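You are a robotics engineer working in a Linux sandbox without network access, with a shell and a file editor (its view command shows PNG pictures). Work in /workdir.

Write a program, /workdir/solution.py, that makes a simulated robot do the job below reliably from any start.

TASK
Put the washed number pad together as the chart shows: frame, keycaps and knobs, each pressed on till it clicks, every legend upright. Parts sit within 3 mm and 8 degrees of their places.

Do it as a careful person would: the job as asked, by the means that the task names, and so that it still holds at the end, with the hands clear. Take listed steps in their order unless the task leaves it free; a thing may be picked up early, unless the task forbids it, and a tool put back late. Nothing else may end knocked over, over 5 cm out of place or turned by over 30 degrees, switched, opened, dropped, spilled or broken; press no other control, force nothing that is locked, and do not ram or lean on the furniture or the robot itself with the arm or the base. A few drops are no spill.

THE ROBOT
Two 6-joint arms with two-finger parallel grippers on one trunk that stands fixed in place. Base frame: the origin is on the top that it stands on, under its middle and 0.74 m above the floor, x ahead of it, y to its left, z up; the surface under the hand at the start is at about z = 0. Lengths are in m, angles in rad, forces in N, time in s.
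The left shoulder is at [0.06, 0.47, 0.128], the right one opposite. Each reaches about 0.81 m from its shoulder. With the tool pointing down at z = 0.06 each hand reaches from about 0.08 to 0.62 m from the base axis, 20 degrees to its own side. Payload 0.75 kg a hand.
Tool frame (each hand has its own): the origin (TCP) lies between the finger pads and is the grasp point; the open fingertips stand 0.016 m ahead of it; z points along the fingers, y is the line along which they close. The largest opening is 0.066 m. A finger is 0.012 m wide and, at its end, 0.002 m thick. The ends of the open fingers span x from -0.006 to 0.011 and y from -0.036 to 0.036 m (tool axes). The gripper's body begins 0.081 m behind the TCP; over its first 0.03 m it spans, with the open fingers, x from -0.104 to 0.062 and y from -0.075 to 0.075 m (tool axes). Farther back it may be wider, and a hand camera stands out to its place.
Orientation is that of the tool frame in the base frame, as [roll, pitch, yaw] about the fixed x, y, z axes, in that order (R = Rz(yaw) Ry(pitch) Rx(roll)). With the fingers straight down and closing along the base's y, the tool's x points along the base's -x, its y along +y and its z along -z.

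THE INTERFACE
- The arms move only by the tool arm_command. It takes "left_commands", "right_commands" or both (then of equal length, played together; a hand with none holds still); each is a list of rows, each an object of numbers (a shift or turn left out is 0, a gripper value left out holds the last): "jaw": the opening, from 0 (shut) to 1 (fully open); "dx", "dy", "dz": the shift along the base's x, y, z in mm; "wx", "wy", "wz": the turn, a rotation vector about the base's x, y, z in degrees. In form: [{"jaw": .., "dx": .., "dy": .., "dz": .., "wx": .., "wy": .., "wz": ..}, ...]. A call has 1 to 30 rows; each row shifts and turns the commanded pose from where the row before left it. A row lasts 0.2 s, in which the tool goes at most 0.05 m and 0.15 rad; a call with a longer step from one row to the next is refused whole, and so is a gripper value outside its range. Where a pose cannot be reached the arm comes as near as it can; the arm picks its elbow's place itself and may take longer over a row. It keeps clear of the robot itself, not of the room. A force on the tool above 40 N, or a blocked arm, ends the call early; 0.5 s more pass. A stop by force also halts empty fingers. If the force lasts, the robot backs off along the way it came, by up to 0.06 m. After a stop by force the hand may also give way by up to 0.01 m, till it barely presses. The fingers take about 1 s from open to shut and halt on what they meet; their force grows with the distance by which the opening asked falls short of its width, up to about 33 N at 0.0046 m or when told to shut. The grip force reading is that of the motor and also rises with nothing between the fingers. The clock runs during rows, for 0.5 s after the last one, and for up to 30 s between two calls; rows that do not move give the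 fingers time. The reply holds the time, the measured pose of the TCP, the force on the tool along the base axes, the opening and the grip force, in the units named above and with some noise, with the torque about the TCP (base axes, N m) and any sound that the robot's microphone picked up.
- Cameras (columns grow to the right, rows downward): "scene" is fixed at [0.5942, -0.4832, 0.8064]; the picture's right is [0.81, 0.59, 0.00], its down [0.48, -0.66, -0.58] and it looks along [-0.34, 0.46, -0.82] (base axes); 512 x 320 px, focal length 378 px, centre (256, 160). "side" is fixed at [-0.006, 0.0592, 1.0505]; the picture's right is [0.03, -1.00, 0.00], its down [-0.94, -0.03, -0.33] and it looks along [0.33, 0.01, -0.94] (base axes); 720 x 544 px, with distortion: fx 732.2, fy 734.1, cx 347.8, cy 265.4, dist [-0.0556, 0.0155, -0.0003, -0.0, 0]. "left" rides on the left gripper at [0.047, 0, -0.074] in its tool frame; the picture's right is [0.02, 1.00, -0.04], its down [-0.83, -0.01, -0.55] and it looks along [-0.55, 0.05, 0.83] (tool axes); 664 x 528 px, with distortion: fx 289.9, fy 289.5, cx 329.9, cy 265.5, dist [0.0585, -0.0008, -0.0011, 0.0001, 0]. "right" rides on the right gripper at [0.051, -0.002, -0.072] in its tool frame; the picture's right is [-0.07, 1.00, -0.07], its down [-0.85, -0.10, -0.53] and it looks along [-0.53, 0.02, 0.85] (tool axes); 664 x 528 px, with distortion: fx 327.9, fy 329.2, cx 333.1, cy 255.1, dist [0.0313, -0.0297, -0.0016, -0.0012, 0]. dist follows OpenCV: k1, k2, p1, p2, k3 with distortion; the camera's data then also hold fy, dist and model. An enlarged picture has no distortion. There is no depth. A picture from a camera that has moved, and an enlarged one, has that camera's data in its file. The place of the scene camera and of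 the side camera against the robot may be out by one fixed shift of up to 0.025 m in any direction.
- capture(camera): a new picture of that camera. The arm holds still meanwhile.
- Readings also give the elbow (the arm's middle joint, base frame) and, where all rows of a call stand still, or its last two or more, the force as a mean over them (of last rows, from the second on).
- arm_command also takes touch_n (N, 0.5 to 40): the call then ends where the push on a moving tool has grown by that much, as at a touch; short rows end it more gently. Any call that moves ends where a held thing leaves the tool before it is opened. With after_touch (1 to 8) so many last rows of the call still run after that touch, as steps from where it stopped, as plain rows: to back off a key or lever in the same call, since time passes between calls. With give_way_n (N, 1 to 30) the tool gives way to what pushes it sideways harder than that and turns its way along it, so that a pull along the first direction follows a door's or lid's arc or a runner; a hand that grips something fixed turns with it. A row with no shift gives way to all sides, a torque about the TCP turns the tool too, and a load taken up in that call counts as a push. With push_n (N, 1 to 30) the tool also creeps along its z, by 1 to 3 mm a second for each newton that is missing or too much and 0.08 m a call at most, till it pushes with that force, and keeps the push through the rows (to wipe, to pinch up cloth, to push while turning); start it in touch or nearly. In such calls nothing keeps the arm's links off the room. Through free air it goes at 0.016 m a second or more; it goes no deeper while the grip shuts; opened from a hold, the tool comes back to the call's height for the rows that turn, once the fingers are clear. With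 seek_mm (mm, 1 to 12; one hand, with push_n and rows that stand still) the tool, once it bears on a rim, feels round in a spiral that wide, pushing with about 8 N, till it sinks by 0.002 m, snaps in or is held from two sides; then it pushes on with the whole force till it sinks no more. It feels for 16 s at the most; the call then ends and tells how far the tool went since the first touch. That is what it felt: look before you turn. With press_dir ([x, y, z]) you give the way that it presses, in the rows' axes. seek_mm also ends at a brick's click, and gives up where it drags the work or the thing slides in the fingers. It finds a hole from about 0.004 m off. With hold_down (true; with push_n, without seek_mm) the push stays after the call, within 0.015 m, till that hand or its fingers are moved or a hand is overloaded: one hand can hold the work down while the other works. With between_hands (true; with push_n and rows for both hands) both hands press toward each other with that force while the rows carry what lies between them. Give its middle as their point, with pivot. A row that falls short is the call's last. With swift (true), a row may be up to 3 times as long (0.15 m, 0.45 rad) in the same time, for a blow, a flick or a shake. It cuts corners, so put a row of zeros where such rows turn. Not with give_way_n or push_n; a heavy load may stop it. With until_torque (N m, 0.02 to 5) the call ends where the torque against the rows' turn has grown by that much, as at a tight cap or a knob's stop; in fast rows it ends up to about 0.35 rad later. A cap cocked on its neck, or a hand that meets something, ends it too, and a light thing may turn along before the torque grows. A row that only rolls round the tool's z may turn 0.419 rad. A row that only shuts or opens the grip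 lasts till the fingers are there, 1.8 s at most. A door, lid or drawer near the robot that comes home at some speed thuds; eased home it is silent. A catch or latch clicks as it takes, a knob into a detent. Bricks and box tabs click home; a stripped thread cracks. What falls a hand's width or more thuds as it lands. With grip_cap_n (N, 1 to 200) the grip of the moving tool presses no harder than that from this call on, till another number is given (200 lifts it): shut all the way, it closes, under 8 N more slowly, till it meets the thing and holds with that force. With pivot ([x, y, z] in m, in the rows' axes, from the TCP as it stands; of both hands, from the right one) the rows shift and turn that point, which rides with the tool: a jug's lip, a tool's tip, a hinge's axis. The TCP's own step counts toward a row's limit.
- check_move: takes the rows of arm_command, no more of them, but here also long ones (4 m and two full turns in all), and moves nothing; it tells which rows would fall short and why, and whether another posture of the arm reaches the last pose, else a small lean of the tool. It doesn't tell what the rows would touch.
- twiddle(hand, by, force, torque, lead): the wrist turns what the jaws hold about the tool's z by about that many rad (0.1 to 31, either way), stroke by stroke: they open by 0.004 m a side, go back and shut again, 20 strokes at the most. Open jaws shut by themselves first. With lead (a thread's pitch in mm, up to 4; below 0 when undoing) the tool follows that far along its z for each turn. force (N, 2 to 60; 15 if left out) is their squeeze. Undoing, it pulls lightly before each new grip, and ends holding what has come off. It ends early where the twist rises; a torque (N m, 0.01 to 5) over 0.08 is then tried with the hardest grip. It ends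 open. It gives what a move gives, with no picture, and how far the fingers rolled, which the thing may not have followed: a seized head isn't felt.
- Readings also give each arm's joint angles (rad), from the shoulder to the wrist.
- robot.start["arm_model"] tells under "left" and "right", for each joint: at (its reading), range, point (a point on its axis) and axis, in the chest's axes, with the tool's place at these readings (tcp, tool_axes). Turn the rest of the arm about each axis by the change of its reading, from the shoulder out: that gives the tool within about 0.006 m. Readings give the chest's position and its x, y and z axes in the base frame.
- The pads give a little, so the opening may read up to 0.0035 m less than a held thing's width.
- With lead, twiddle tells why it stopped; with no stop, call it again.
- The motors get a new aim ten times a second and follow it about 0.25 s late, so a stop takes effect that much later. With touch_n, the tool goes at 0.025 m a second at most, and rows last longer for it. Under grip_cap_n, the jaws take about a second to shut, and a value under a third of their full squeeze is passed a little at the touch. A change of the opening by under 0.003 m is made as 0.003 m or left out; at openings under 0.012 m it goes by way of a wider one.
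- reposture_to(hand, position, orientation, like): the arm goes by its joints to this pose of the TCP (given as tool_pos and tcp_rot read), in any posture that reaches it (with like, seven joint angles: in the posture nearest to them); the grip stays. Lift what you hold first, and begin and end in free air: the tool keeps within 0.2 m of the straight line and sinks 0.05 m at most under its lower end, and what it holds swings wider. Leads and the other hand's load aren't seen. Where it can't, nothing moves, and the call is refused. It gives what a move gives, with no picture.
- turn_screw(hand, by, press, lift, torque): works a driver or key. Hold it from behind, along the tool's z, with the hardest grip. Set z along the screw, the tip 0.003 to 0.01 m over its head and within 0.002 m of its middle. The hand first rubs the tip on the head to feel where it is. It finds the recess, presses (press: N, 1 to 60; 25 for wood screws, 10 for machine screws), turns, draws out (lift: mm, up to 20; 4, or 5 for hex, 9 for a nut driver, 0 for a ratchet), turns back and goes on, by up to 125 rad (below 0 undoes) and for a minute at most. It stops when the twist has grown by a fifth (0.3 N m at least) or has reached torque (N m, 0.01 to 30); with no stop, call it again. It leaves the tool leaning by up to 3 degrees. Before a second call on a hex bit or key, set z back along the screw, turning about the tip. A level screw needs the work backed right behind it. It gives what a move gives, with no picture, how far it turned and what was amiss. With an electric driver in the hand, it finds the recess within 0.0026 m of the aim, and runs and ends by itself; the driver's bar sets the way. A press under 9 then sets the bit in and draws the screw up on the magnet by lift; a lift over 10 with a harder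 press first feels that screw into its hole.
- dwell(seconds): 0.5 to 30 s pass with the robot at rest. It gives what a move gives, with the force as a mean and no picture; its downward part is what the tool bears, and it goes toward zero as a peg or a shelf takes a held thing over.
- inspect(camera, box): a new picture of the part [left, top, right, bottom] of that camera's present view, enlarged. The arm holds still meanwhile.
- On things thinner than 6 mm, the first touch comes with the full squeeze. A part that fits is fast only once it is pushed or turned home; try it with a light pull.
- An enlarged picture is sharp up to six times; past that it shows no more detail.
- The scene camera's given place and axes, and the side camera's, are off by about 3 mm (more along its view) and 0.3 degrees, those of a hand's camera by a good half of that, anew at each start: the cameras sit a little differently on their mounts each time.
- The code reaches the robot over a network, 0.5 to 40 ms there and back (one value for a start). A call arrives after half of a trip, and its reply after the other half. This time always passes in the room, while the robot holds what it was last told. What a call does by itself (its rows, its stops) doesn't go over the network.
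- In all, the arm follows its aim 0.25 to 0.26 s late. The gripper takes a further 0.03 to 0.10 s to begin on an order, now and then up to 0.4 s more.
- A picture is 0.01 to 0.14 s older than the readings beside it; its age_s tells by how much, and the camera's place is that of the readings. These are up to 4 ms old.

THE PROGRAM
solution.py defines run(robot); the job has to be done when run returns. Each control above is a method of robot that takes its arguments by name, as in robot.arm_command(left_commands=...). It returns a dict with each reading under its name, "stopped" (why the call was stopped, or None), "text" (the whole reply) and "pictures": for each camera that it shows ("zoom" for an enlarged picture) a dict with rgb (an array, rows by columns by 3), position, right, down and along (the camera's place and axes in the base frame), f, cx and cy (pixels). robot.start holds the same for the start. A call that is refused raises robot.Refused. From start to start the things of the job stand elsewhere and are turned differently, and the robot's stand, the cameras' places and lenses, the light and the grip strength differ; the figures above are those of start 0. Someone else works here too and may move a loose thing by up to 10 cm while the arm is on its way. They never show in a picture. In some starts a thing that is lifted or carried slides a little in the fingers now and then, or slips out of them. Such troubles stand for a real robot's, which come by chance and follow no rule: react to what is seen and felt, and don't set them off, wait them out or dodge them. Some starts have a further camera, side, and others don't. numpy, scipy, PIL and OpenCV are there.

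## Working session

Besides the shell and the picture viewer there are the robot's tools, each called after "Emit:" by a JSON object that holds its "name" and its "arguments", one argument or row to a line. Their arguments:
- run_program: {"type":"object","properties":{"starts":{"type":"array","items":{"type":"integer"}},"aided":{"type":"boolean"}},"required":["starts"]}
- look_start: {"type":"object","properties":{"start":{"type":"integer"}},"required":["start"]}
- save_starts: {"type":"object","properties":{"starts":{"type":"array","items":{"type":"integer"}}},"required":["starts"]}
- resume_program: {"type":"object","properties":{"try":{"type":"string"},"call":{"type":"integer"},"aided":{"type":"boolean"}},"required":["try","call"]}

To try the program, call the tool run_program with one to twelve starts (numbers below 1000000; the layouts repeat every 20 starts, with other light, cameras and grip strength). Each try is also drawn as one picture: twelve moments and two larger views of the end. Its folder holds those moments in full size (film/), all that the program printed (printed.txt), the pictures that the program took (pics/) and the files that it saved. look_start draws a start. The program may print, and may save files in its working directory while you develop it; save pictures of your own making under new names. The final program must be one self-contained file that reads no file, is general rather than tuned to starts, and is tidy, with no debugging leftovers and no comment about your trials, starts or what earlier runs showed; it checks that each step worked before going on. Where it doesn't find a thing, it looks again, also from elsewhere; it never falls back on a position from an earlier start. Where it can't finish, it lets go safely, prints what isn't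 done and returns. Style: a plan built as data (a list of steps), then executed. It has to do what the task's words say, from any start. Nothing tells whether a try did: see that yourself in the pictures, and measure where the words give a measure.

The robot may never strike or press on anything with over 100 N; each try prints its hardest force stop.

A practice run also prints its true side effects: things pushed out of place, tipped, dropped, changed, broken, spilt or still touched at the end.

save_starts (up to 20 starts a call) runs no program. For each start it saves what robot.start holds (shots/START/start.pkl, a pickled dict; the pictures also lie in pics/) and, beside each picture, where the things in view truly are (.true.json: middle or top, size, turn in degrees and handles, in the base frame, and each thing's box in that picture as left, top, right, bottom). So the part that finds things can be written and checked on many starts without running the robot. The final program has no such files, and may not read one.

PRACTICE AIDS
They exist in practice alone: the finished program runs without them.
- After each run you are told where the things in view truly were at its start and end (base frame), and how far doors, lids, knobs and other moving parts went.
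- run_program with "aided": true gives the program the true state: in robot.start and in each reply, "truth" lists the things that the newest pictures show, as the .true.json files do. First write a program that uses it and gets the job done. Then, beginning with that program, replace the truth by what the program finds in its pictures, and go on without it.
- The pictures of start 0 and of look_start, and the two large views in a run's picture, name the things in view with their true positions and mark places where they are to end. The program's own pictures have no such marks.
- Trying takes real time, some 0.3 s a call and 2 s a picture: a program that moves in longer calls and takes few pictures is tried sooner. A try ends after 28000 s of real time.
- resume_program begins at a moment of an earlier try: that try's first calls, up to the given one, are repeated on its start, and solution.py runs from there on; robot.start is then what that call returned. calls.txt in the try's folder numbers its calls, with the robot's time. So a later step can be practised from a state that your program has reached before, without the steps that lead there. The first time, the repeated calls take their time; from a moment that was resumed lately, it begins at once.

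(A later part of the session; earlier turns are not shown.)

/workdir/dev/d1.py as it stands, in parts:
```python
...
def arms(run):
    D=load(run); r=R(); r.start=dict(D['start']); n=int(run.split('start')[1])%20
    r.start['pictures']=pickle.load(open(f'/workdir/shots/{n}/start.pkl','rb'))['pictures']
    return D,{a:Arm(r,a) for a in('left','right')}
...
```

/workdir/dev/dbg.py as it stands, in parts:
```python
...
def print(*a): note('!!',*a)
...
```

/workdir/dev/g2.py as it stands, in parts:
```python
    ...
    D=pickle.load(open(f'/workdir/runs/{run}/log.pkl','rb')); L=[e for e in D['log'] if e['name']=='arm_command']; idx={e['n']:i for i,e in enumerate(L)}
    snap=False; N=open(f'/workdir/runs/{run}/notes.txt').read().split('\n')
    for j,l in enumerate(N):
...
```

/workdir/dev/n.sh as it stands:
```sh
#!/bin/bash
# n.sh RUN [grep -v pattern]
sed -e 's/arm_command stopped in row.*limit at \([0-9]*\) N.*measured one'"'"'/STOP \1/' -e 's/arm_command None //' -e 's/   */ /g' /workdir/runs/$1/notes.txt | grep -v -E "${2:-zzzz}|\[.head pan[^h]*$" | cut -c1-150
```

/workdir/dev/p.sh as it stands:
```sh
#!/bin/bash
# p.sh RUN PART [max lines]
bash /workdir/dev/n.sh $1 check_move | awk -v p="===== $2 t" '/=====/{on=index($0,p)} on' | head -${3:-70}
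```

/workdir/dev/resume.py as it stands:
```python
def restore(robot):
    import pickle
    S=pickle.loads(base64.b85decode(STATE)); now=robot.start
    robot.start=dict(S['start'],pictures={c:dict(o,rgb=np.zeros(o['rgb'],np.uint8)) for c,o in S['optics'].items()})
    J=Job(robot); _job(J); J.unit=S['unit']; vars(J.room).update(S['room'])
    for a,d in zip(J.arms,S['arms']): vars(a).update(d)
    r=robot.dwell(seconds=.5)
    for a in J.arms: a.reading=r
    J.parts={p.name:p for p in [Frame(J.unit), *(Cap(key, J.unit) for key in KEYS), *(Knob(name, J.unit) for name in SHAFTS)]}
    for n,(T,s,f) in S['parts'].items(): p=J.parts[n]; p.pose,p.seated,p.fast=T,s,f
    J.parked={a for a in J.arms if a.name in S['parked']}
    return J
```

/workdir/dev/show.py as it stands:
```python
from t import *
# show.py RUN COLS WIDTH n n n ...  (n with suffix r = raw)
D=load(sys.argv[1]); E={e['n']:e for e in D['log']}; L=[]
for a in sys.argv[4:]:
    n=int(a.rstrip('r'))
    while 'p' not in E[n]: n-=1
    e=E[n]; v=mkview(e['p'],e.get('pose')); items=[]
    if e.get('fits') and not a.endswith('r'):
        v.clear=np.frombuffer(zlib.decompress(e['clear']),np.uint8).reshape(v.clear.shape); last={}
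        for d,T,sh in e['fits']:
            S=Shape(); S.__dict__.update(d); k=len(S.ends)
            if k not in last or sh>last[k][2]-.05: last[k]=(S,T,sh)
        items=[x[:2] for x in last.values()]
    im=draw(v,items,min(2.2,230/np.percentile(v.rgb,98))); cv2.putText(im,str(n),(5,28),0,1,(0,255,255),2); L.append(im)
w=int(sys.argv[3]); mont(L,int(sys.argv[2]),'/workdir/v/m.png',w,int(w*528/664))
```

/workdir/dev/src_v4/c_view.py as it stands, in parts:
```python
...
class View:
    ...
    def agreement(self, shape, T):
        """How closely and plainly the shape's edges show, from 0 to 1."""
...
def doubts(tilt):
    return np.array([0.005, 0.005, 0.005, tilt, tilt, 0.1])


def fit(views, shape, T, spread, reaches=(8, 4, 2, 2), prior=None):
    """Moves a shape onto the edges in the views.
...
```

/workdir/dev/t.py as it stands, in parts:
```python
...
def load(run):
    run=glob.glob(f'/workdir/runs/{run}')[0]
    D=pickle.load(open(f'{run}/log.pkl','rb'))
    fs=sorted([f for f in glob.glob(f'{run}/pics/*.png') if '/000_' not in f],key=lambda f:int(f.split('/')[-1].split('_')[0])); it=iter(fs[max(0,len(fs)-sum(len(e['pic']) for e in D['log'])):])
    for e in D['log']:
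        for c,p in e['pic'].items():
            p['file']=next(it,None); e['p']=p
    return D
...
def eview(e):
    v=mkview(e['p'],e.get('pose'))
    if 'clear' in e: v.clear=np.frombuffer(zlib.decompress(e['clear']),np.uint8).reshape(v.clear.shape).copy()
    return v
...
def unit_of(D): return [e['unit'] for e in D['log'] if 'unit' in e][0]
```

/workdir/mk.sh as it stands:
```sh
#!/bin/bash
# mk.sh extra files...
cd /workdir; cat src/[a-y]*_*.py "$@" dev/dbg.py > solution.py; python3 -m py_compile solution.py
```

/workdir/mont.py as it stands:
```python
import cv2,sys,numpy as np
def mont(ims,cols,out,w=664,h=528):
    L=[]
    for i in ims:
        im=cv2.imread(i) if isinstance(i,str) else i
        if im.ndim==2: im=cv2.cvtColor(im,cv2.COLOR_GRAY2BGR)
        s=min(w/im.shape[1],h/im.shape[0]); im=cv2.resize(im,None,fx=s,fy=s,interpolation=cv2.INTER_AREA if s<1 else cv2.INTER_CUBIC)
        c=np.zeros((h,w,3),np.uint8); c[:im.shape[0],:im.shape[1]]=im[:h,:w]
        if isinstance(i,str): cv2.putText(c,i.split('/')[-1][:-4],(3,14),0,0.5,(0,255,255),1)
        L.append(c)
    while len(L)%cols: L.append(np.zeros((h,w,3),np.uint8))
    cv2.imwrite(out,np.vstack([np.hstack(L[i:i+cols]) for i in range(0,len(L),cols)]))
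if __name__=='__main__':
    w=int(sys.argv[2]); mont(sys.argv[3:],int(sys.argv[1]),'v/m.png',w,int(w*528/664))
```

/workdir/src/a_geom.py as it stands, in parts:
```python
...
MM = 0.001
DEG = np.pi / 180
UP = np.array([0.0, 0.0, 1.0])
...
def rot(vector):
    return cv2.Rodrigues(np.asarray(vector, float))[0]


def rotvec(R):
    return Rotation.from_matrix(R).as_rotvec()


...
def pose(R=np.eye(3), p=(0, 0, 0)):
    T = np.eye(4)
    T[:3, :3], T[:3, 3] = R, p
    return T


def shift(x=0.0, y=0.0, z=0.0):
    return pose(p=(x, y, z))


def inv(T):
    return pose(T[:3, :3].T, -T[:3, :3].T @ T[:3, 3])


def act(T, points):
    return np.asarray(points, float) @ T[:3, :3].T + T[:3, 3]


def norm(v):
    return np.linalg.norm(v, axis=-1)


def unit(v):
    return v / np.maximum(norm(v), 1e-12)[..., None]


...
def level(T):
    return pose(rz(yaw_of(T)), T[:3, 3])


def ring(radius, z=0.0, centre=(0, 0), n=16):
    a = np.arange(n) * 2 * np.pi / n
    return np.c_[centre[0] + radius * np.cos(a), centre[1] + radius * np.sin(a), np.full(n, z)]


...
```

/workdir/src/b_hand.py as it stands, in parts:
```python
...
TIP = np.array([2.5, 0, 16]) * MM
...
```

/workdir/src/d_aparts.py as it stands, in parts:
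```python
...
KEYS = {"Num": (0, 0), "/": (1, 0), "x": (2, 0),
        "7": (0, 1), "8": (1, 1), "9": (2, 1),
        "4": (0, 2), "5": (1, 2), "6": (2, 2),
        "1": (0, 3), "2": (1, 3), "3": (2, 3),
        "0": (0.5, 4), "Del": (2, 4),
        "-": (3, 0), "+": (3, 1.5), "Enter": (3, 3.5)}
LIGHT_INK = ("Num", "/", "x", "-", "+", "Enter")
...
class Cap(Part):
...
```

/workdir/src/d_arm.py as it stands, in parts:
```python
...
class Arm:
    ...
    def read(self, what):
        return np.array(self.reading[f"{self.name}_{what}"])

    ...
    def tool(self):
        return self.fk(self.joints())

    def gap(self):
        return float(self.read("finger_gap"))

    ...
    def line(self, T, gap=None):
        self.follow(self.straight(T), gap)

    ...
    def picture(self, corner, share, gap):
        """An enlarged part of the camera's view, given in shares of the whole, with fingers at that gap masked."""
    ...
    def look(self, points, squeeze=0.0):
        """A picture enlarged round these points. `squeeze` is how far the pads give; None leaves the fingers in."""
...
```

```bash
cd /workdir/dev && f(){ bash p.sh $1 $2 200 | grep -E "held|pressed|STOP|snap|settle .* -[3-9]\.[0-9]\] ->|!!|choose" | cut -c1-100; }; f 023_start24 9; f 023_start31 7; f 023_start30 5; f 023_start28 Enter
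```

```text
[502] choose right at [372.5 -110.6 -4.8] pt [0.0 0.0 4.1] lean 0 cost 0.00 1.01 None
[512] held [0.7 -0.1 4.1] roll 9.89
[518] held [0.8 1.1 4.8] roll 9.77
[522] held [1.1 1.2 4.2] roll 9.71
[527] settle [0.6 -0.4 -6.5] -> [0.1 0.0 -0.1] [0.8 -0.3 0.3] 4
[535] pressed [0.0 -0.6 1.9] F [9.5 -0.4 2.7] drift [0.1 -0.0 0.2 0.1 -0.0 0.1]
[543] held [0.8 1.1 4.8] roll 9.61
[547] held [0.8 1.0 4.9] roll 9.43
[556] settle [-0.2 -0.5 -6.8] -> [-0.5 0.3 0.4] [0.4 -0.4 0.2] 8
[564] pressed [-0.4 -0.4 2.2] F [8.6 0.3 1.3] drift [-0.0 -0.0 0.4 0.1 0.0 -0.1]
[572] held [0.8 1.0 4.8] roll 9.27
[576] held [0.9 1.0 4.5] roll 9.14
[583] settle [-1.3 -0.1 -7.7] -> [-0.3 -0.3 -0.5] [0.8 -0.2 -0.5] 6
[599] pressed [0.1 -1.3 -2.2] F [2.1 -1.0 0.6] drift [-0.0 -0.1 0.3 0.1 -0.1 -0.0]
[602] held [1.1 1.0 3.6] roll 9.04
[611] held [0.8 0.9 4.2] roll 8.90
[615] held [0.8 0.9 4.2] roll 8.81
[620] settle [0.7 -0.6 -6.2] -> [-0.3 -0.4 -0.6] [0.7 -0.3 0.3] 4
[628] pressed [0.2 -0.5 1.8] F [9.1 -0.2 -1.5] drift [0.0 -0.3 0.5 0.1 0.1 0.1]
[636] held [0.8 0.9 4.2] roll 8.64
[640] held [0.8 0.9 4.0] roll 8.58
[647] settle [0.7 -0.3 -6.3] -> [-0.2 0.0 -0.5] [0.6 0.2 0.1] 6
[659] ['heard: snap']
[661] pressed [0.4 -0.9 -1.4] F [1.7 -0.6 4.3] drift [0.0 0.6 0.2 0.2 -0.1 -0.0]
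[666] held [1.2 0.5 3.5] roll 8.43
[277] choose left at [174.6 -22.0 -11.7] pt [0.0 0.0 4.1] lean 0 cost 0.00 0.74 None
[292] held [0.5 -0.1 3.4] roll -10.07
[300] held [0.3 0.8 3.8] roll -10.03
[303] held [0.3 0.8 3.9] roll -10.00
[305] settle [0.2 0.3 -6.0] -> [-0.0 -0.4 -0.4] [-0.5 -0.0 -0.1] 1
[309] pressed [-0.1 -0.8 1.6] F [4.9 -0.2 2.4] drift [-0.0 0.0 0.0 0.2 -0.1 0.0]
[314] held [0.3 0.8 3.9] roll -9.86
[317] held [0.3 0.8 3.9] roll -9.74
[319] settle [0.1 -0.3 -5.9] -> [0.0 -0.2 0.0] [-0.6 0.2 -0.1] 1
[323] pressed [-0.3 -0.4 2.1] F [-11.4 0.3 -2.2] drift [0.0 0.1 -0.0 -0.0 -0.0 -0.0]
[328] held [0.4 0.8 4.0] roll -9.67
[333] held [0.3 0.9 4.0] roll -9.65
[336] settle [0.1 0.2 -5.5] -> [0.4 0.4 -0.1] [-0.7 -0.3 -0.4] 2
[344] pressed [-1.0 -0.9 -1.3] F [-7.2 0.2 -4.4] drift [0.0 0.1 -0.1 0.1 0.3 -0.0]
[346] held [0.6 0.6 4.1] roll -9.41
[352] held [0.6 0.5 4.2] roll -9.25
[355] held [0.6 0.5 4.1] roll -9.12
[357] settle [-0.3 1.1 -8.1] -> [-0.4 0.1 -0.4] [-0.6 0.1 0.6] 1
[365] pressed [-0.9 -0.3 -2.2] F [2.1 -0.5 -0.9] drift [-0.0 -0.0 0.1 0.3 -0.1 -0.2]
[367] held [0.6 0.5 4.1] roll -9.12
[373] held [0.5 0.5 4.0] roll -9.10
[376] held [0.6 0.5 4.1] roll -9.03
[378] settle [-0.8 -1.8 -7.0] -> [-0.5 0.2 -0.8] [-0.3 0.0 -0.2] 1
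[385] STOP 40]
[385] pressed [0.8 -0.4 1.0] F [2.2 0.5 4.6] drift [0.2 0.0 0.1 -0.1 -0.2 0.2]
[388] held [0.5 0.4 3.7] roll -9.02
[404] ['heard: snap']
[405] pressed [-1.9 0.5 0.1] F [5.2 -0.5 2.4] drift [0.1 0.2 0.0 -0.1 0.1 0.0]
[479] choose right at [228.3 28.7 -2.5] pt [0.0 0.0 4.2] lean 0 cost 0.00 0.97 None
[487] held [-0.1 -0.0 2.1] roll -9.75
[492] held [0.3 0.0 4.8] roll -10.05
[498] held [-0.4 -0.2 5.2] roll -9.95
[501] held [-0.3 -0.2 5.2] roll -9.79
[505] settle [1.4 -0.5 -5.9] -> [-0.1 0.4 0.0] [0.3 -0.3 -0.1] 3
[509] pressed [-0.0 -0.2 3.2] F [-9.2 -1.4 0.9] drift [0.1 0.1 -0.2 0.1 -0.0 0.2]
[514] held [-0.4 -0.1 5.3] roll -9.62
[517] held [-0.4 -0.2 5.3] roll -9.53
[522] settle [-0.4 -0.6 -5.2] -> [0.3 0.5 0.5] [0.6 -0.2 -0.0] 4
[526] pressed [-0.5 -0.3 1.7] F [0.9 0.7 0.1] drift [0.0 -0.1 -0.0 0.1 -0.3 0.0]
[531] held [-0.4 -0.2 5.3] roll -9.30
[535] held [-0.4 -0.2 5.2] roll -9.21
[539] settle [1.9 1.4 -3.5] -> [0.2 0.3 -0.3] [0.9 -0.5 -0.2] 3
[543] pressed [0.1 -0.2 2.3] F [-7.4 0.2 -1.5] drift [-0.1 0.0 -0.2 0.2 -0.1 -0.0]
[548] held [-0.4 -0.2 5.3] roll -9.11
[552] held [-0.4 -0.2 5.2] roll -9.02
[555] settle [-0.4 -1.4 -6.8] -> [0.4 0.3 0.5] [0.8 -0.5 0.4] 2
[560] ['heard: snap']
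[561] pressed [-1.1 -0.5 -0.4] F [-6.7 -0.1 -4.0] drift [-0.1 0.0 -0.2 0.3 0.2 -0.1]
[563] held [-0.6 -0.6 4.6] roll -8.91
[860] choose left at [145.9 51.8 -9.0] pt [0.0 0.0 4.3] lean 0 cost 0.23 1.08 None
[881] held [-0.3 0.4 2.7] roll -9.82
[892] held [-0.3 0.4 2.8] roll -9.61
[895] held [-0.4 0.4 2.7] roll -9.51
[897] settle [-0.4 0.1 -5.4] -> [0.2 0.4 1.3] [-0.8 0.3 -0.5] 1
[905] pressed [0.1 -0.4 0.3] F [-2.5 -0.1 -1.0] drift [0.0 0.0 -0.2 -0.1 -0.1 0.2]
[910] held [-0.4 0.4 2.8] roll -9.50
[913] held [-0.4 0.4 2.7] roll -9.41
[919] settle [1.5 0.1 -6.2] -> [0.8 0.2 0.0] [-1.5 -0.5 0.3] 5
[927] pressed [0.3 -0.5 0.7] F [-7.8 -2.6 1.1] drift [0.3 -0.4 0.1 0.5 -0.6 -0.1]
[932] held [-0.4 0.5 2.9] roll -9.28
[935] held [-0.4 0.4 2.8] roll -9.19
[940] settle [0.3 -0.8 -4.2] -> [0.3 0.7 -1.2] [-0.8 -0.2 -0.6] 4
[947] STOP 40]
[947] pressed [-0.1 -0.7 1.2] F [-4.7 0.0 -0.2] drift [0.0 -0.1 0.0 0.1 -0.1 0.0]
[951] held [0.1 0.2 2.6] roll -5.32
[959] held [0.1 0.5 2.9] roll -5.22
[962] held [0.1 0.4 2.9] roll -5.12
[967] settle [0.1 -1.2 -5.9] -> [0.2 -0.6 1.4] [-0.7 -0.6 -0.3] 4
[971] pressed [-0.1 -0.2 1.8] F [-8.1 -0.8 -3.1] drift [0.0 -0.1 -0.1 -0.0 -0.3 0.1]
[976] held [0.1 0.5 3.0] roll -4.99
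[979] held [0.1 0.4 2.9] roll -4.94
[983] settle [-0.5 0.9 -6.0] -> [0.2 -0.0 0.1] [-0.3 0.2 0.3] 3
[991] pressed [1.0 -0.4 0.4] F [5.0 -2.9 3.1] drift [0.0 0.2 0.1 0.1 -0.1 0.1]
[994] held [0.1 0.4 2.8] roll -4.74
[1009] ['heard: snap']
[1010] pressed [1.2 0.7 1.2] F [3.7 -0.5 1.1] drift [-0.0 0.1 -0.0 0.2 0.0 -0.2]
```

```bash
cd /workdir/dev && (python3 h11.py hc3.pkl 023_start24 023_start27 023_start28 & python3 h11.py hc4.pkl 023_start30 023_start31 023_start26 ; wait); cat > h13.py <<'E'
from t import *
G=pickle.load(open('hc3.pkl','rb'))+pickle.load(open('hc4.pkl','rb'))
for g in G:
    if len(g['seq'])<3: continue
    s=g['seq'][1]; tool=s['T']@g['first']; o='%s %-5s n%-2d %4d h%.1f r%5.1f'%(g['run'][9:],g['key'],len(g['seq']),s['n'],act(g['first'],TIP)[2]/MM,g['first'][2,1]/DEG); R=[]
    for td in (.003,.05):
        c=max((c for c in s['c'] if c[0]==td),key=lambda c:c[1]-norm((c[2]-s['T'])[:2,3])/.03); X=inv(c[2])@tool; d=rotvec(c[2][:3,:3]@s['T'][:3,:3].T)@tool[:3,:3]/DEG
        o+=' | %.2f %s %s'%(c[1],((c[2]-s['T'])[:3,3]@tool[:3,:3]/MM).round(1),d[:2].round(1)); R.append((c[1],d))
    if len(g['seq'])>3 or abs(R[1][1][:2]).max()>2: print(o)
E
python3 h13.py
```

```text
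24 7     n3   433 h2.4 r -9.3 | 0.65 [ 0.1  0.2 -0.1] [ 0.1 -0. ] | 0.74 [ 0.1 -0.3  0.1] [2.8 0.4]
24 8     n5   471 h3.2 r -9.6 | 0.62 [0.1 0.5 0.1] [ 0.1 -0.2] | 0.75 [ 0.  -0.1  0.4] [2.8 0.1]
24 9     n12  522 h4.1 r  9.9 | 0.56 [ 0.6 -1.2 -0.2] [-0.1 -0.7] | 0.60 [ 0.1 -0.5  0.5] [-3.6 -0.7]
24 5     n3   721 h4.1 r-10.0 | 0.59 [0.2 0.6 0.1] [ 0.1 -0.3] | 0.66 [0.1 0.2 0.1] [ 2.1 -0.4]
24 6     n3   752 h4.8 r -9.4 | 0.53 [1.3 0.5 3.3] [0.1 0.1] | 0.70 [ 1.2 -0.3  3.7] [3.9 0.7]
24 3     n3   847 h2.9 r -9.5 | 0.54 [ 0.2  0.6 -0. ] [ 0.1 -0.1] | 0.68 [0.1 0.  0.4] [3.2 0.4]
24 Del   n5   911 h3.6 r -9.9 | 0.49 [0.4 1.5 1.8] [ 0.  -0.6] | 0.62 [0.4 0.5 2. ] [ 5.2 -0.2]
24 Enter n3  1062 h3.6 r -9.9 | 0.56 [0.2 0.6 0.1] [ 0.1 -0.4] | 0.62 [0.1 0.1 0.3] [ 2.6 -0.3]
27 8     n5   428 h4.7 r 10.6 | 0.37 [0.3 0.2 0.5] [-0.6 -0.6] | 0.37 [0.2 0.2 0.6] [-0.3 -0.6]
27 5     n3   571 h3.4 r 10.1 | 0.54 [ 0.3 -0.7 -0.1] [-0.1 -0.4] | 0.59 [-0.8 -0.3  1.1] [-1.9 -2.1]
27 6     n5   608 h3.4 r  9.7 | 0.69 [ 0.2 -0.2 -0.1] [-0.1 -0.2] | 0.74 [0.1 0.2 0. ] [-2.1 -0.1]
27 1     n5   655 h3.9 r  0.2 | 0.70 [0.1 0.1 1.5] [ 0.3 -0. ] | 0.75 [ 0.1 -0.   1.4] [ 1.  -0.2]
27 3     n3   741 h5.0 r  9.9 | 0.55 [ 0.2 -0.4 -0.1] [-0.1 -0.5] | 0.66 [ 0.2  0.1 -0.1] [-2.5 -0.9]
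27 Del   n3   805 h3.1 r-10.2 | 0.45 [2.5 1.3 4.9] [ 0.  -0.4] | 0.62 [2.3 0.5 5.3] [3.7 0.4]
27 +     n3   917 h4.2 r  8.5 | 0.64 [-0.  -0.4  0.7] [-0.1 -0.4] | 0.77 [0.2 0.  0.1] [-2.3 -0.9]
27 Enter n3   948 h4.0 r -9.3 | 0.59 [0.1 0.5 0.1] [ 0.1 -0.3] | 0.62 [0.  0.  0.3] [ 2.  -0.1]
28 8     n3   345 h2.8 r -9.7 | 0.63 [ 0.1  0.3 -0. ] [ 0.1 -0.2] | 0.72 [ 0.  -0.2  0.2] [ 2.3 -0.1]
28 2     n5   558 h3.2 r -8.9 | 0.60 [ 0.2  0.5 -0.1] [ 0.1 -0.1] | 0.62 [ 0.2  0.5 -0.1] [ 0.5 -0. ]
28 3     n3   612 h4.9 r 10.4 | 0.71 [ 0.  -0.5  0.1] [-0.2 -0.3] | 0.79 [-0.1  0.   0.4] [-2.6 -0.1]
28 0     n7   689 h4.1 r -9.8 | 0.53 [0.  0.6 0.3] [ 0.1 -0.3] | 0.61 [0.1 0.3 0.3] [1.8 0. ]
28 +     n3   838 h4.5 r 10.2 | 0.64 [ 0.1 -0.2  0.1] [-0.1  0. ] | 0.76 [0.  0.4 0.3] [-3.   0.3]
28 Enter n12  895 h2.7 r -9.8 | 0.56 [0.  0.1 0. ] [ 0.1 -0.1] | 0.60 [-0.1 -0.2  0.2] [ 1.7 -0.2]
30 9     n3   437 h3.4 r  9.8 | 0.66 [ 0.2 -0.7  0.1] [-0.1 -0.3] | 0.72 [ 0.2 -0.3  0.3] [-2.  -0.1]
30 5     n9   501 h4.8 r-10.1 | 0.51 [0.2 0.7 0.2] [ 0.1 -0.2] | 0.59 [0.2 0.5 0.5] [1.  0.5]
30 6     n3   586 h3.6 r  9.5 | 0.64 [ 0.2 -0.6  0.3] [-0.1 -0.3] | 0.75 [ 0.1 -0.1  0.5] [-2.9 -0.1]
30 2     n3   680 h5.4 r -9.5 | 0.57 [0.  0.4 0.1] [ 0.1 -0.4] | 0.68 [ 0.  -0.   0.2] [ 2.1 -0.5]
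30 Del   n5  1159 h3.1 r -9.9 | 0.55 [0.2 0.8 0.2] [ 0.1 -0.4] | 0.60 [0.1 0.6 0.4] [ 1.3 -0.2]
30 -     n5  1207 h2.7 r -0.3 | 0.65 [ 0.2 -0.  -0.4] [ 0.1 -0. ] | 0.66 [ 0.2 -0.  -0.4] [ 0.3 -0. ]
30 +     n3  1407 h4.6 r 10.4 | 0.56 [-0.1 -0.6  0.9] [-0.1 -0.4] | 0.66 [-0.1 -0.1  0.8] [-2.5 -0.4]
30 Enter n11 1442 h3.3 r-10.1 | 0.55 [0.2 0.6 0. ] [ 0.1 -0.4] | 0.63 [-0.   0.   0.4] [ 2.8 -0.3]
31 x     n5   246 h3.3 r -9.8 | 0.57 [0.1 0.4 0. ] [ 0.1 -0.1] | 0.63 [-0.   0.1  0.5] [1.6 0.4]
31 7     n13  303 h3.4 r-10.2 | 0.54 [0.3 0.9 0.3] [ 0.  -0.5] | 0.59 [0.1 0.4 0.6] [ 2.7 -0. ]
31 8     n5   440 h4.5 r-10.2 | 0.55 [ 0.2  0.4 -0.1] [ 0.1 -0.4] | 0.62 [ 0.2 -0.1  0. ] [ 2.6 -0.4]
31 9     n5   494 h3.6 r 10.1 | 0.64 [ 0.  -0.4  0.1] [-0.1 -0.3] | 0.73 [-0.   0.2  0.2] [-3.1 -0.4]
31 5     n5   571 h3.1 r -9.3 | 0.61 [ 0.2  0.3 -0.2] [ 0.1 -0.3] | 0.65 [ 0.2 -0.1 -0.2] [ 1.9 -0.3]
31 6     n5   622 h2.3 r -9.9 | 0.59 [ 0.   0.1 -0. ] [ 0.1 -0.1] | 0.64 [ 0.  -0.2  0. ] [ 1.6 -0. ]
31 3     n3   734 h3.5 r -9.5 | 0.50 [ 0.4  0.5 -0.4] [ 0.1 -0.1] | 0.63 [0.1 0.  0.2] [ 2.3 -0. ]
31 Del   n3   804 h3.4 r -9.7 | 0.58 [0.1 0.5 0.3] [ 0.  -0.2] | 0.62 [0.  0.  0.5] [2.6 0.3]
31 Enter n7   913 h4.3 r  9.8 | 0.74 [ 0.1 -0.4  0.2] [-0.2 -0. ] | 0.81 [ 0.1 -0.1  0.4] [-1.6  0.3]
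26 5     n3   437 h4.5 r  9.7 | 0.50 [ 0.  -0.5  0.3] [-0.1 -0.3] | 0.70 [0.  0.3 0.5] [-4.3  0.2]
26 2     n5   534 h4.7 r -9.8 | 0.52 [0.1 0.6 0.1] [ 0.1 -0.2] | 0.56 [0.1 0.3 0.1] [ 1.3 -0.4]
26 3     n5   592 h3.6 r -9.8 | 0.54 [0.  0.6 0.3] [ 0.1 -0.1] | 0.59 [0.1 0.2 0.3] [2.1 0.1]
26 Del   n3   677 h3.4 r-10.2 | 0.57 [0.2 0.8 0.2] [ 0.1 -0.2] | 0.67 [0.  0.3 0.8] [2.4 0.5]
26 +     n4   857 h5.2 r  8.4 | 0.72 [ 0.2 -0.4  0.1] [-0.1 -0.1] | 0.79 [0.2 0.  0.1] [-1.8 -0. ]
```

```bash
cd /workdir/dev && cat > g3.py <<'E'
from t import *
import re
for run in sys.argv[1:]:
    D=load(run); E={e['n']:e for e in D['log']}; u=unit_of(D); print(run)
    for l in open(f'/workdir/runs/{run}/notes.txt'):
        if '  held' in l: roll=float(l.split('roll')[1])
        if 'on_seat True' not in l: continue
        e=E[int(l[1:l.index(']')])]
        if e['tag'] not in KEYS or e['tag'] in LIGHT_INK or 'fits' not in e: continue
        C=Cap(e['tag'],u); v=eview(e); P=max((f[1] for f in e['fits']),key=lambda T:v.agreement(C.shape,T)); P0=level(P); best=[]
        for a in (-4,0,4):
            Q=P0@shift(z=C.height)@pose(rot(P0[:3,:3].T@(e['tool'][:3,0]*(1-UP))*a*DEG))@shift(z=-C.height)
            Q=fit([v],C.shape,Q,doubts(.1),(8,6,4,3,3))[0]; best.append((v.agreement(C.shape,Q),Q))
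        s,Q=max(best,key=lambda b:b[0])
        print('%-4s roll %5.1f  %.2f -> %.2f'%(e['tag'],roll,v.agreement(C.shape,P),s),(rotvec(Q[:3,:3]@P0[:3,:3].T)@e['tool'][:3,:3]/DEG)[:2].round(1),l.split('True')[1].strip())
E
python3 g3.py 023_start24 023_start30 023_start31
```

```text
023_start24
7    roll  -9.1  0.81 -> 0.81 [-0.8  0.3] [-0.3 0.0 5.7 -0.1 0.0 -1.5]
8    roll  -8.8  0.84 -> 0.84 [-0.6  0.2] [-0.6 0.1 5.6 0.1 0.2 -1.2]
9    roll   8.4  0.85 -> 0.86 [ 0.7 -0.6] [0.3 0.2 5.6 -0.2 -0.2 2.7]
4    roll  -0.3  0.75 -> 0.75 [-0.4 -2.2] [0.2 -0.1 5.8 -0.3 -0.1 0.3]
5    roll  -9.7  0.73 -> 0.72 [-0.6 -3.5] [-0.2 -0.1 5.8 0.0 -0.0 -1.9]
6    roll  -9.0  0.73 -> 0.73 [-0.8 -0.9] [-0.3 -0.2 5.9 -0.2 0.0 -1.5]
1    roll   0.3  0.73 -> 0.73 [-0.5 -1. ] [0.2 -0.3 5.6 -0.0 -0.1 -0.4]
2    roll  -9.5  0.74 -> 0.73 [-0.3 -2.9] [-0.0 0.0 6.3 0.0 -0.1 -1.3]
3    roll  -9.0  0.71 -> 0.71 [-0.4 -0.3] [-0.1 -0.0 6.4 0.0 -0.0 -0.4]
0    roll  -0.0  0.74 -> 0.72 [-2.3 -3.2] [0.3 0.0 6.1 -0.1 -0.0 -0.1]
Del  roll  -9.5  0.78 -> 0.78 [-0.3 -1. ] [-0.1 -0.2 5.7 -0.1 0.0 -1.8]
023_start30
7    roll  -9.9  0.83 -> 0.79 [-0.5  0.7] [-0.3 0.1 5.5 -0.2 -0.1 -1.9]
8    roll  -7.1  0.76 -> 0.76 [-0.  -0.4] [-0.3 -0.2 5.0 -0.0 0.0 -0.7]
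9    roll   9.3  0.78 -> 0.78 [ 0.3 -0.1] [1.0 1.0 5.7 -0.1 -0.1 2.4]
4    roll   0.2  0.71 -> 0.72 [ 0.4 -0.9] [0.4 0.0 5.8 -0.1 -0.0 0.0]
5    roll  -8.9  0.73 -> 0.73 [ 0.3 -0.2] [0.2 -0.3 5.2 -0.0 0.0 -2.7]
6    roll   8.9  0.85 -> 0.85 [ 0.1 -0.2] [0.4 0.2 5.4 -0.0 -0.3 1.9]
1    roll  -0.9  0.71 -> 0.71 [ 0.3 -0.3] [0.3 -0.1 5.6 -0.0 -0.1 0.5]
2    roll  -8.8  0.84 -> 0.78 [-0.  -0.3] [-0.5 0.4 4.7 0.2 0.4 -1.2]
3    roll   8.9  0.80 -> 0.81 [ 0.1 -0.4] [-0.1 0.2 5.4 0.0 -0.1 1.5]
0    roll  -0.3  0.73 -> 0.72 [0.8 0.5] [0.2 -0.0 5.9 0.0 0.0 -0.1]
Del  roll  -9.3  0.70 -> 0.71 [0.4 0.1] [-0.0 -0.2 6.0 0.1 0.3 -2.1]
023_start31
7    roll  -9.0  0.24 -> 0.43 [-0.3 -2.6] [-0.4 -0.2 7.7 -0.1 -0.2 0.1]
7    roll  -9.0  0.86 -> 0.86 [-0.1 -0.3] [-0.5 -0.1 6.7 -0.1 0.0 -0.7]
7    roll  -9.0  0.80 -> 0.80 [-0.3  0.3] [-0.4 -0.3 5.2 -0.5 -0.2 -0.1]
8    roll  -9.4  0.81 -> 0.82 [ 0.2 -0.5] [-0.5 0.1 5.5 -0.1 0.3 -2.7]
9    roll   9.3  0.82 -> 0.82 [0.5 0.2] [0.2 0.2 4.7 -0.2 -0.1 1.5]
4    roll  -0.7  0.74 -> 0.75 [ 0.6 -2.4] [0.2 -0.2 5.8 -0.1 0.1 0.0]
5    roll  -4.7  0.74 -> 0.73 [ 0.5 -0.8] [-0.1 -0.3 5.4 -0.0 0.3 -1.2]
6    roll  -9.3  0.75 -> 0.75 [ 0.4 -0.1] [-0.1 -0.2 5.6 0.0 0.2 -1.2]
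1    roll   0.4  0.80 -> 0.76 [ 0.4 -2.9] [0.2 -0.3 5.5 -0.0 0.1 0.3]
2    roll  -5.2  0.67 -> 0.71 [0.4 1.3] [-0.0 -0.3 6.0 0.2 0.4 -0.5]
3    roll  -9.2  0.71 -> 0.73 [0.5 1. ] [-0.2 -0.2 5.7 0.2 0.2 -1.0]
0    roll   0.1  0.74 -> 0.73 [ 0.7 -0.1] [0.3 -0.0 6.2 0.0 0.2 0.5]
Del  roll  -9.3  0.70 -> 0.72 [0.6 0.9] [-0.1 -0.2 5.8 0.3 0.2 -2.2]
```

```bash
cd /workdir/dev && cat snap.py; python3 snap.py 023_start20 335; cat > x12.py <<'E'
def run(robot):
    J=restore(robot); arm=J.arms[1]; T0=arm.tool(); tip=act(T0,TIP); x=unit(T0[:3,0]*(1-UP)); y=unit(T0[:3,1]*(1-UP))
    def rep(s): print(s,(act(arm.tool(),TIP)-tip)@np.array([x,y,UP]).T/MM,rotvec(arm.tool()[:3,:3]@T0[:3,:3].T)@np.array([x,y,UP]).T/DEG,'roll',arm.tool()[2,1]/DEG,arm.read('wrist_force'),arm.gap()/MM)
    rep('start'); arm.picture((0,0),1,None); arm.look(tip+ring(.015),None); robot.inspect(camera='scene',box=[236,60,364,140])
    for a in (6,-6,6,-6,0):
        arm.line(shift(z=6*MM)@pose(rot(y*a*DEG),tip)@shift(*-tip)@T0); rep(a); arm.look(tip+ring(.03),None)
E
cd ..; bash mk.sh dev/state_023_start20_335.py dev/resume.py dev/x12.py
```

```text
# snap.py RUN N : replays the run's own program offline up to call N and writes state_RUN_N.py (a dev prelude for resume_program)
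import sys,os,pickle,base64,glob,numpy as np,cv2,tempfile
sys.path.insert(0,'/workdir/dev')
from t import load
run,N=sys.argv[1],int(sys.argv[2]); D=load(run); import json
class Stop(BaseException): pass
def state(J):
    return dict(arms=[{k:v for k,v in vars(a).items() if k in('lens','offsets','table_tint','aim','pinned','drift','snaps')} for a in J.arms],room=dict(vars(J.room)),unit=J.unit,
      parts={n:(p.pose,p.seated,p.fast) for n,p in J.parts.items()},parked=[a.name for a in J.parked],start=D['start'],optics={a.name:{k:(v if k!='rgb' else v.shape) for k,v in a.optics.items()} for a in J.arms})
class R:
    class Refused(Exception): pass
    def __init__(s):
        s.start=dict(D['start'],pictures={}); s.n=0
        for c in('left','right'):
            p=json.load(open(f'/workdir/runs/{run}/pics/000_{c}.json')); s.start['pictures'][c]=dict(D.get('optics',{}).get(c,p),rgb=cv2.imread(f'/workdir/runs/{run}/pics/000_{c}.png'))
    def __getattr__(s,name):
        def call(**k):
            if s.n>=N:
                open(f'/workdir/dev/state_{run}_{N}.py','w').write('STATE=%r\n'%base64.b85encode(pickle.dumps(state(G['JOB']))).decode()); print('saved'); os._exit(0)
            e=D['log'][s.n]; s.n+=1
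            assert e['name']==name,(s.n,name,e['name'])
            if e['args']!=k: print('differs',s.n,name)
            r=dict(e['read'])
            if e['pic']: r['pictures']={'zoom':dict(e['p'],rgb=cv2.imread(e['p']['file'])[:,:,::-1].copy())}
            return r
        return call
os.chdir(tempfile.mkdtemp()); G={}; exec(compile(open(f'/workdir/runs/{run}/solution.py').read(),'sol','exec'),G); G['run'](R()); print(open('notes.txt').read()[-1500:])
```

Emit:
{"name": "resume_program", "arguments": {
  "try": "023_start20",
  "call": 335
}}

```text
start 20: the program ran to its end; ended at 436 s after 14 calls; force stops 0; side effects: the hand isn't clear of np divide; picture: runs/024_start20/film.png
truly, at the start (base frame, m): number pad middle [0.43, 0.009, 0.019], turned -7.0 degrees; top frame middle [0.482, 0.345, 0.004], turned -153.0 degrees; num lock keycap middle [0.47, -0.195, 0.006], turned -10.0 degrees; divide keycap middle [0.313, 0.26, 0.006], turned 16.0 degrees; times keycap middle [0.332, -0.15, 0.006], turned -154.0 degrees; minus keycap middle [0.211, -0.18, 0.006], turned 72.0 degrees; seven keycap middle [0.422, -0.269, 0.006], turned -101.0 degrees; eight keycap middle [0.274, -0.046, 0.006], turned 155.0 degrees; nine keycap middle [0.323, 0.206, 0.006], turned 76.0 degrees; plus keycap middle [0.432, -0.133, 0.006], turned -164.0 degrees; four keycap middle [0.135, 0.372, 0.006], turned -36.0 degrees; five keycap middle [0.426, -0.311, 0.006], turned 9.0 degrees; six keycap middle [0.099, -0.069, 0.006], turned 157.0 degrees; one keycap middle [0.16, -0.241, 0.006], turned -111.0 degrees; two keycap middle [0.273, 0.105, 0.006], turned -130.0 degrees; three keycap middle [0.316, 0.139, 0.006], turned 134.0 degrees
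truly, at the end (base frame, m): number pad middle [0.421, 0.004, 0.019], turned -6.0 degrees; top frame middle [0.421, 0.004, 0.026], turned -5.0 degrees; num lock keycap middle [0.395, 0.032, 0.034], turned 175.0 degrees; divide keycap middle [0.414, 0.031, 0.034], turned 174.0 degrees; times keycap middle [0.433, 0.029, 0.034], turned 175.0 degrees; minus keycap middle [0.211, -0.18, 0.006], turned 72.0 degrees; seven keycap middle [0.394, 0.014, 0.034], turned 172.0 degrees; eight keycap middle [0.274, -0.046, 0.006], turned 155.0 degrees; nine keycap middle [0.323, 0.206, 0.006], turned 76.0 degrees; plus keycap middle [0.432, -0.133, 0.006], turned -164.0 degrees; four keycap middle [0.135, 0.372, 0.006], turned -36.0 degrees; five keycap middle [0.426, -0.311, 0.006], turned 9.0 degrees; six keycap middle [0.099, -0.069, 0.006], turned 157.0 degrees; one keycap middle [0.16, -0.241, 0.006], turned -111.0 degrees; two keycap middle [0.273, 0.105, 0.006], turned -130.0 degrees; three keycap middle [0.316, 0.139, 0.006], turned 134.0 degrees
```

```bash
cd /workdir/dev && cat ../runs/024_start20/notes.txt; python3 show.py 024_start20 3 600 2r 3r 4r 6r 8r 10r
```

```text
[1] !! start [0.0 0.0 0.0] [0.0 0.0 0.0] roll -8.39 [-2.3 -6.3 -13.6] 19.10
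[5] !! 6 [0.2 0.0 -1.0] [-0.6 5.7 -0.3] roll -7.75 [19.8 28.2 -7.2] 19.50
[7] !! -6 [0.3 -1.7 12.7] [0.5 -5.5 -0.2] roll -8.84 [-17.1 -20.9 -3.2] 19.50
[9] !! 6 [0.5 -0.2 6.7] [0.2 6.0 -0.2] roll -8.53 [14.8 21.8 0.7] 19.50
[11] !! -6 [-0.5 0.3 5.0] [-0.1 -5.9 0.1] roll -8.28 [-17.1 -20.1 -2.1] 19.50
[13] !! 0 [1.2 -1.0 6.6] [0.2 -0.5 -0.1] roll -8.62 [17.3 22.8 -0.1] 19.50
[14] real 11.87 cpu 0.80
```

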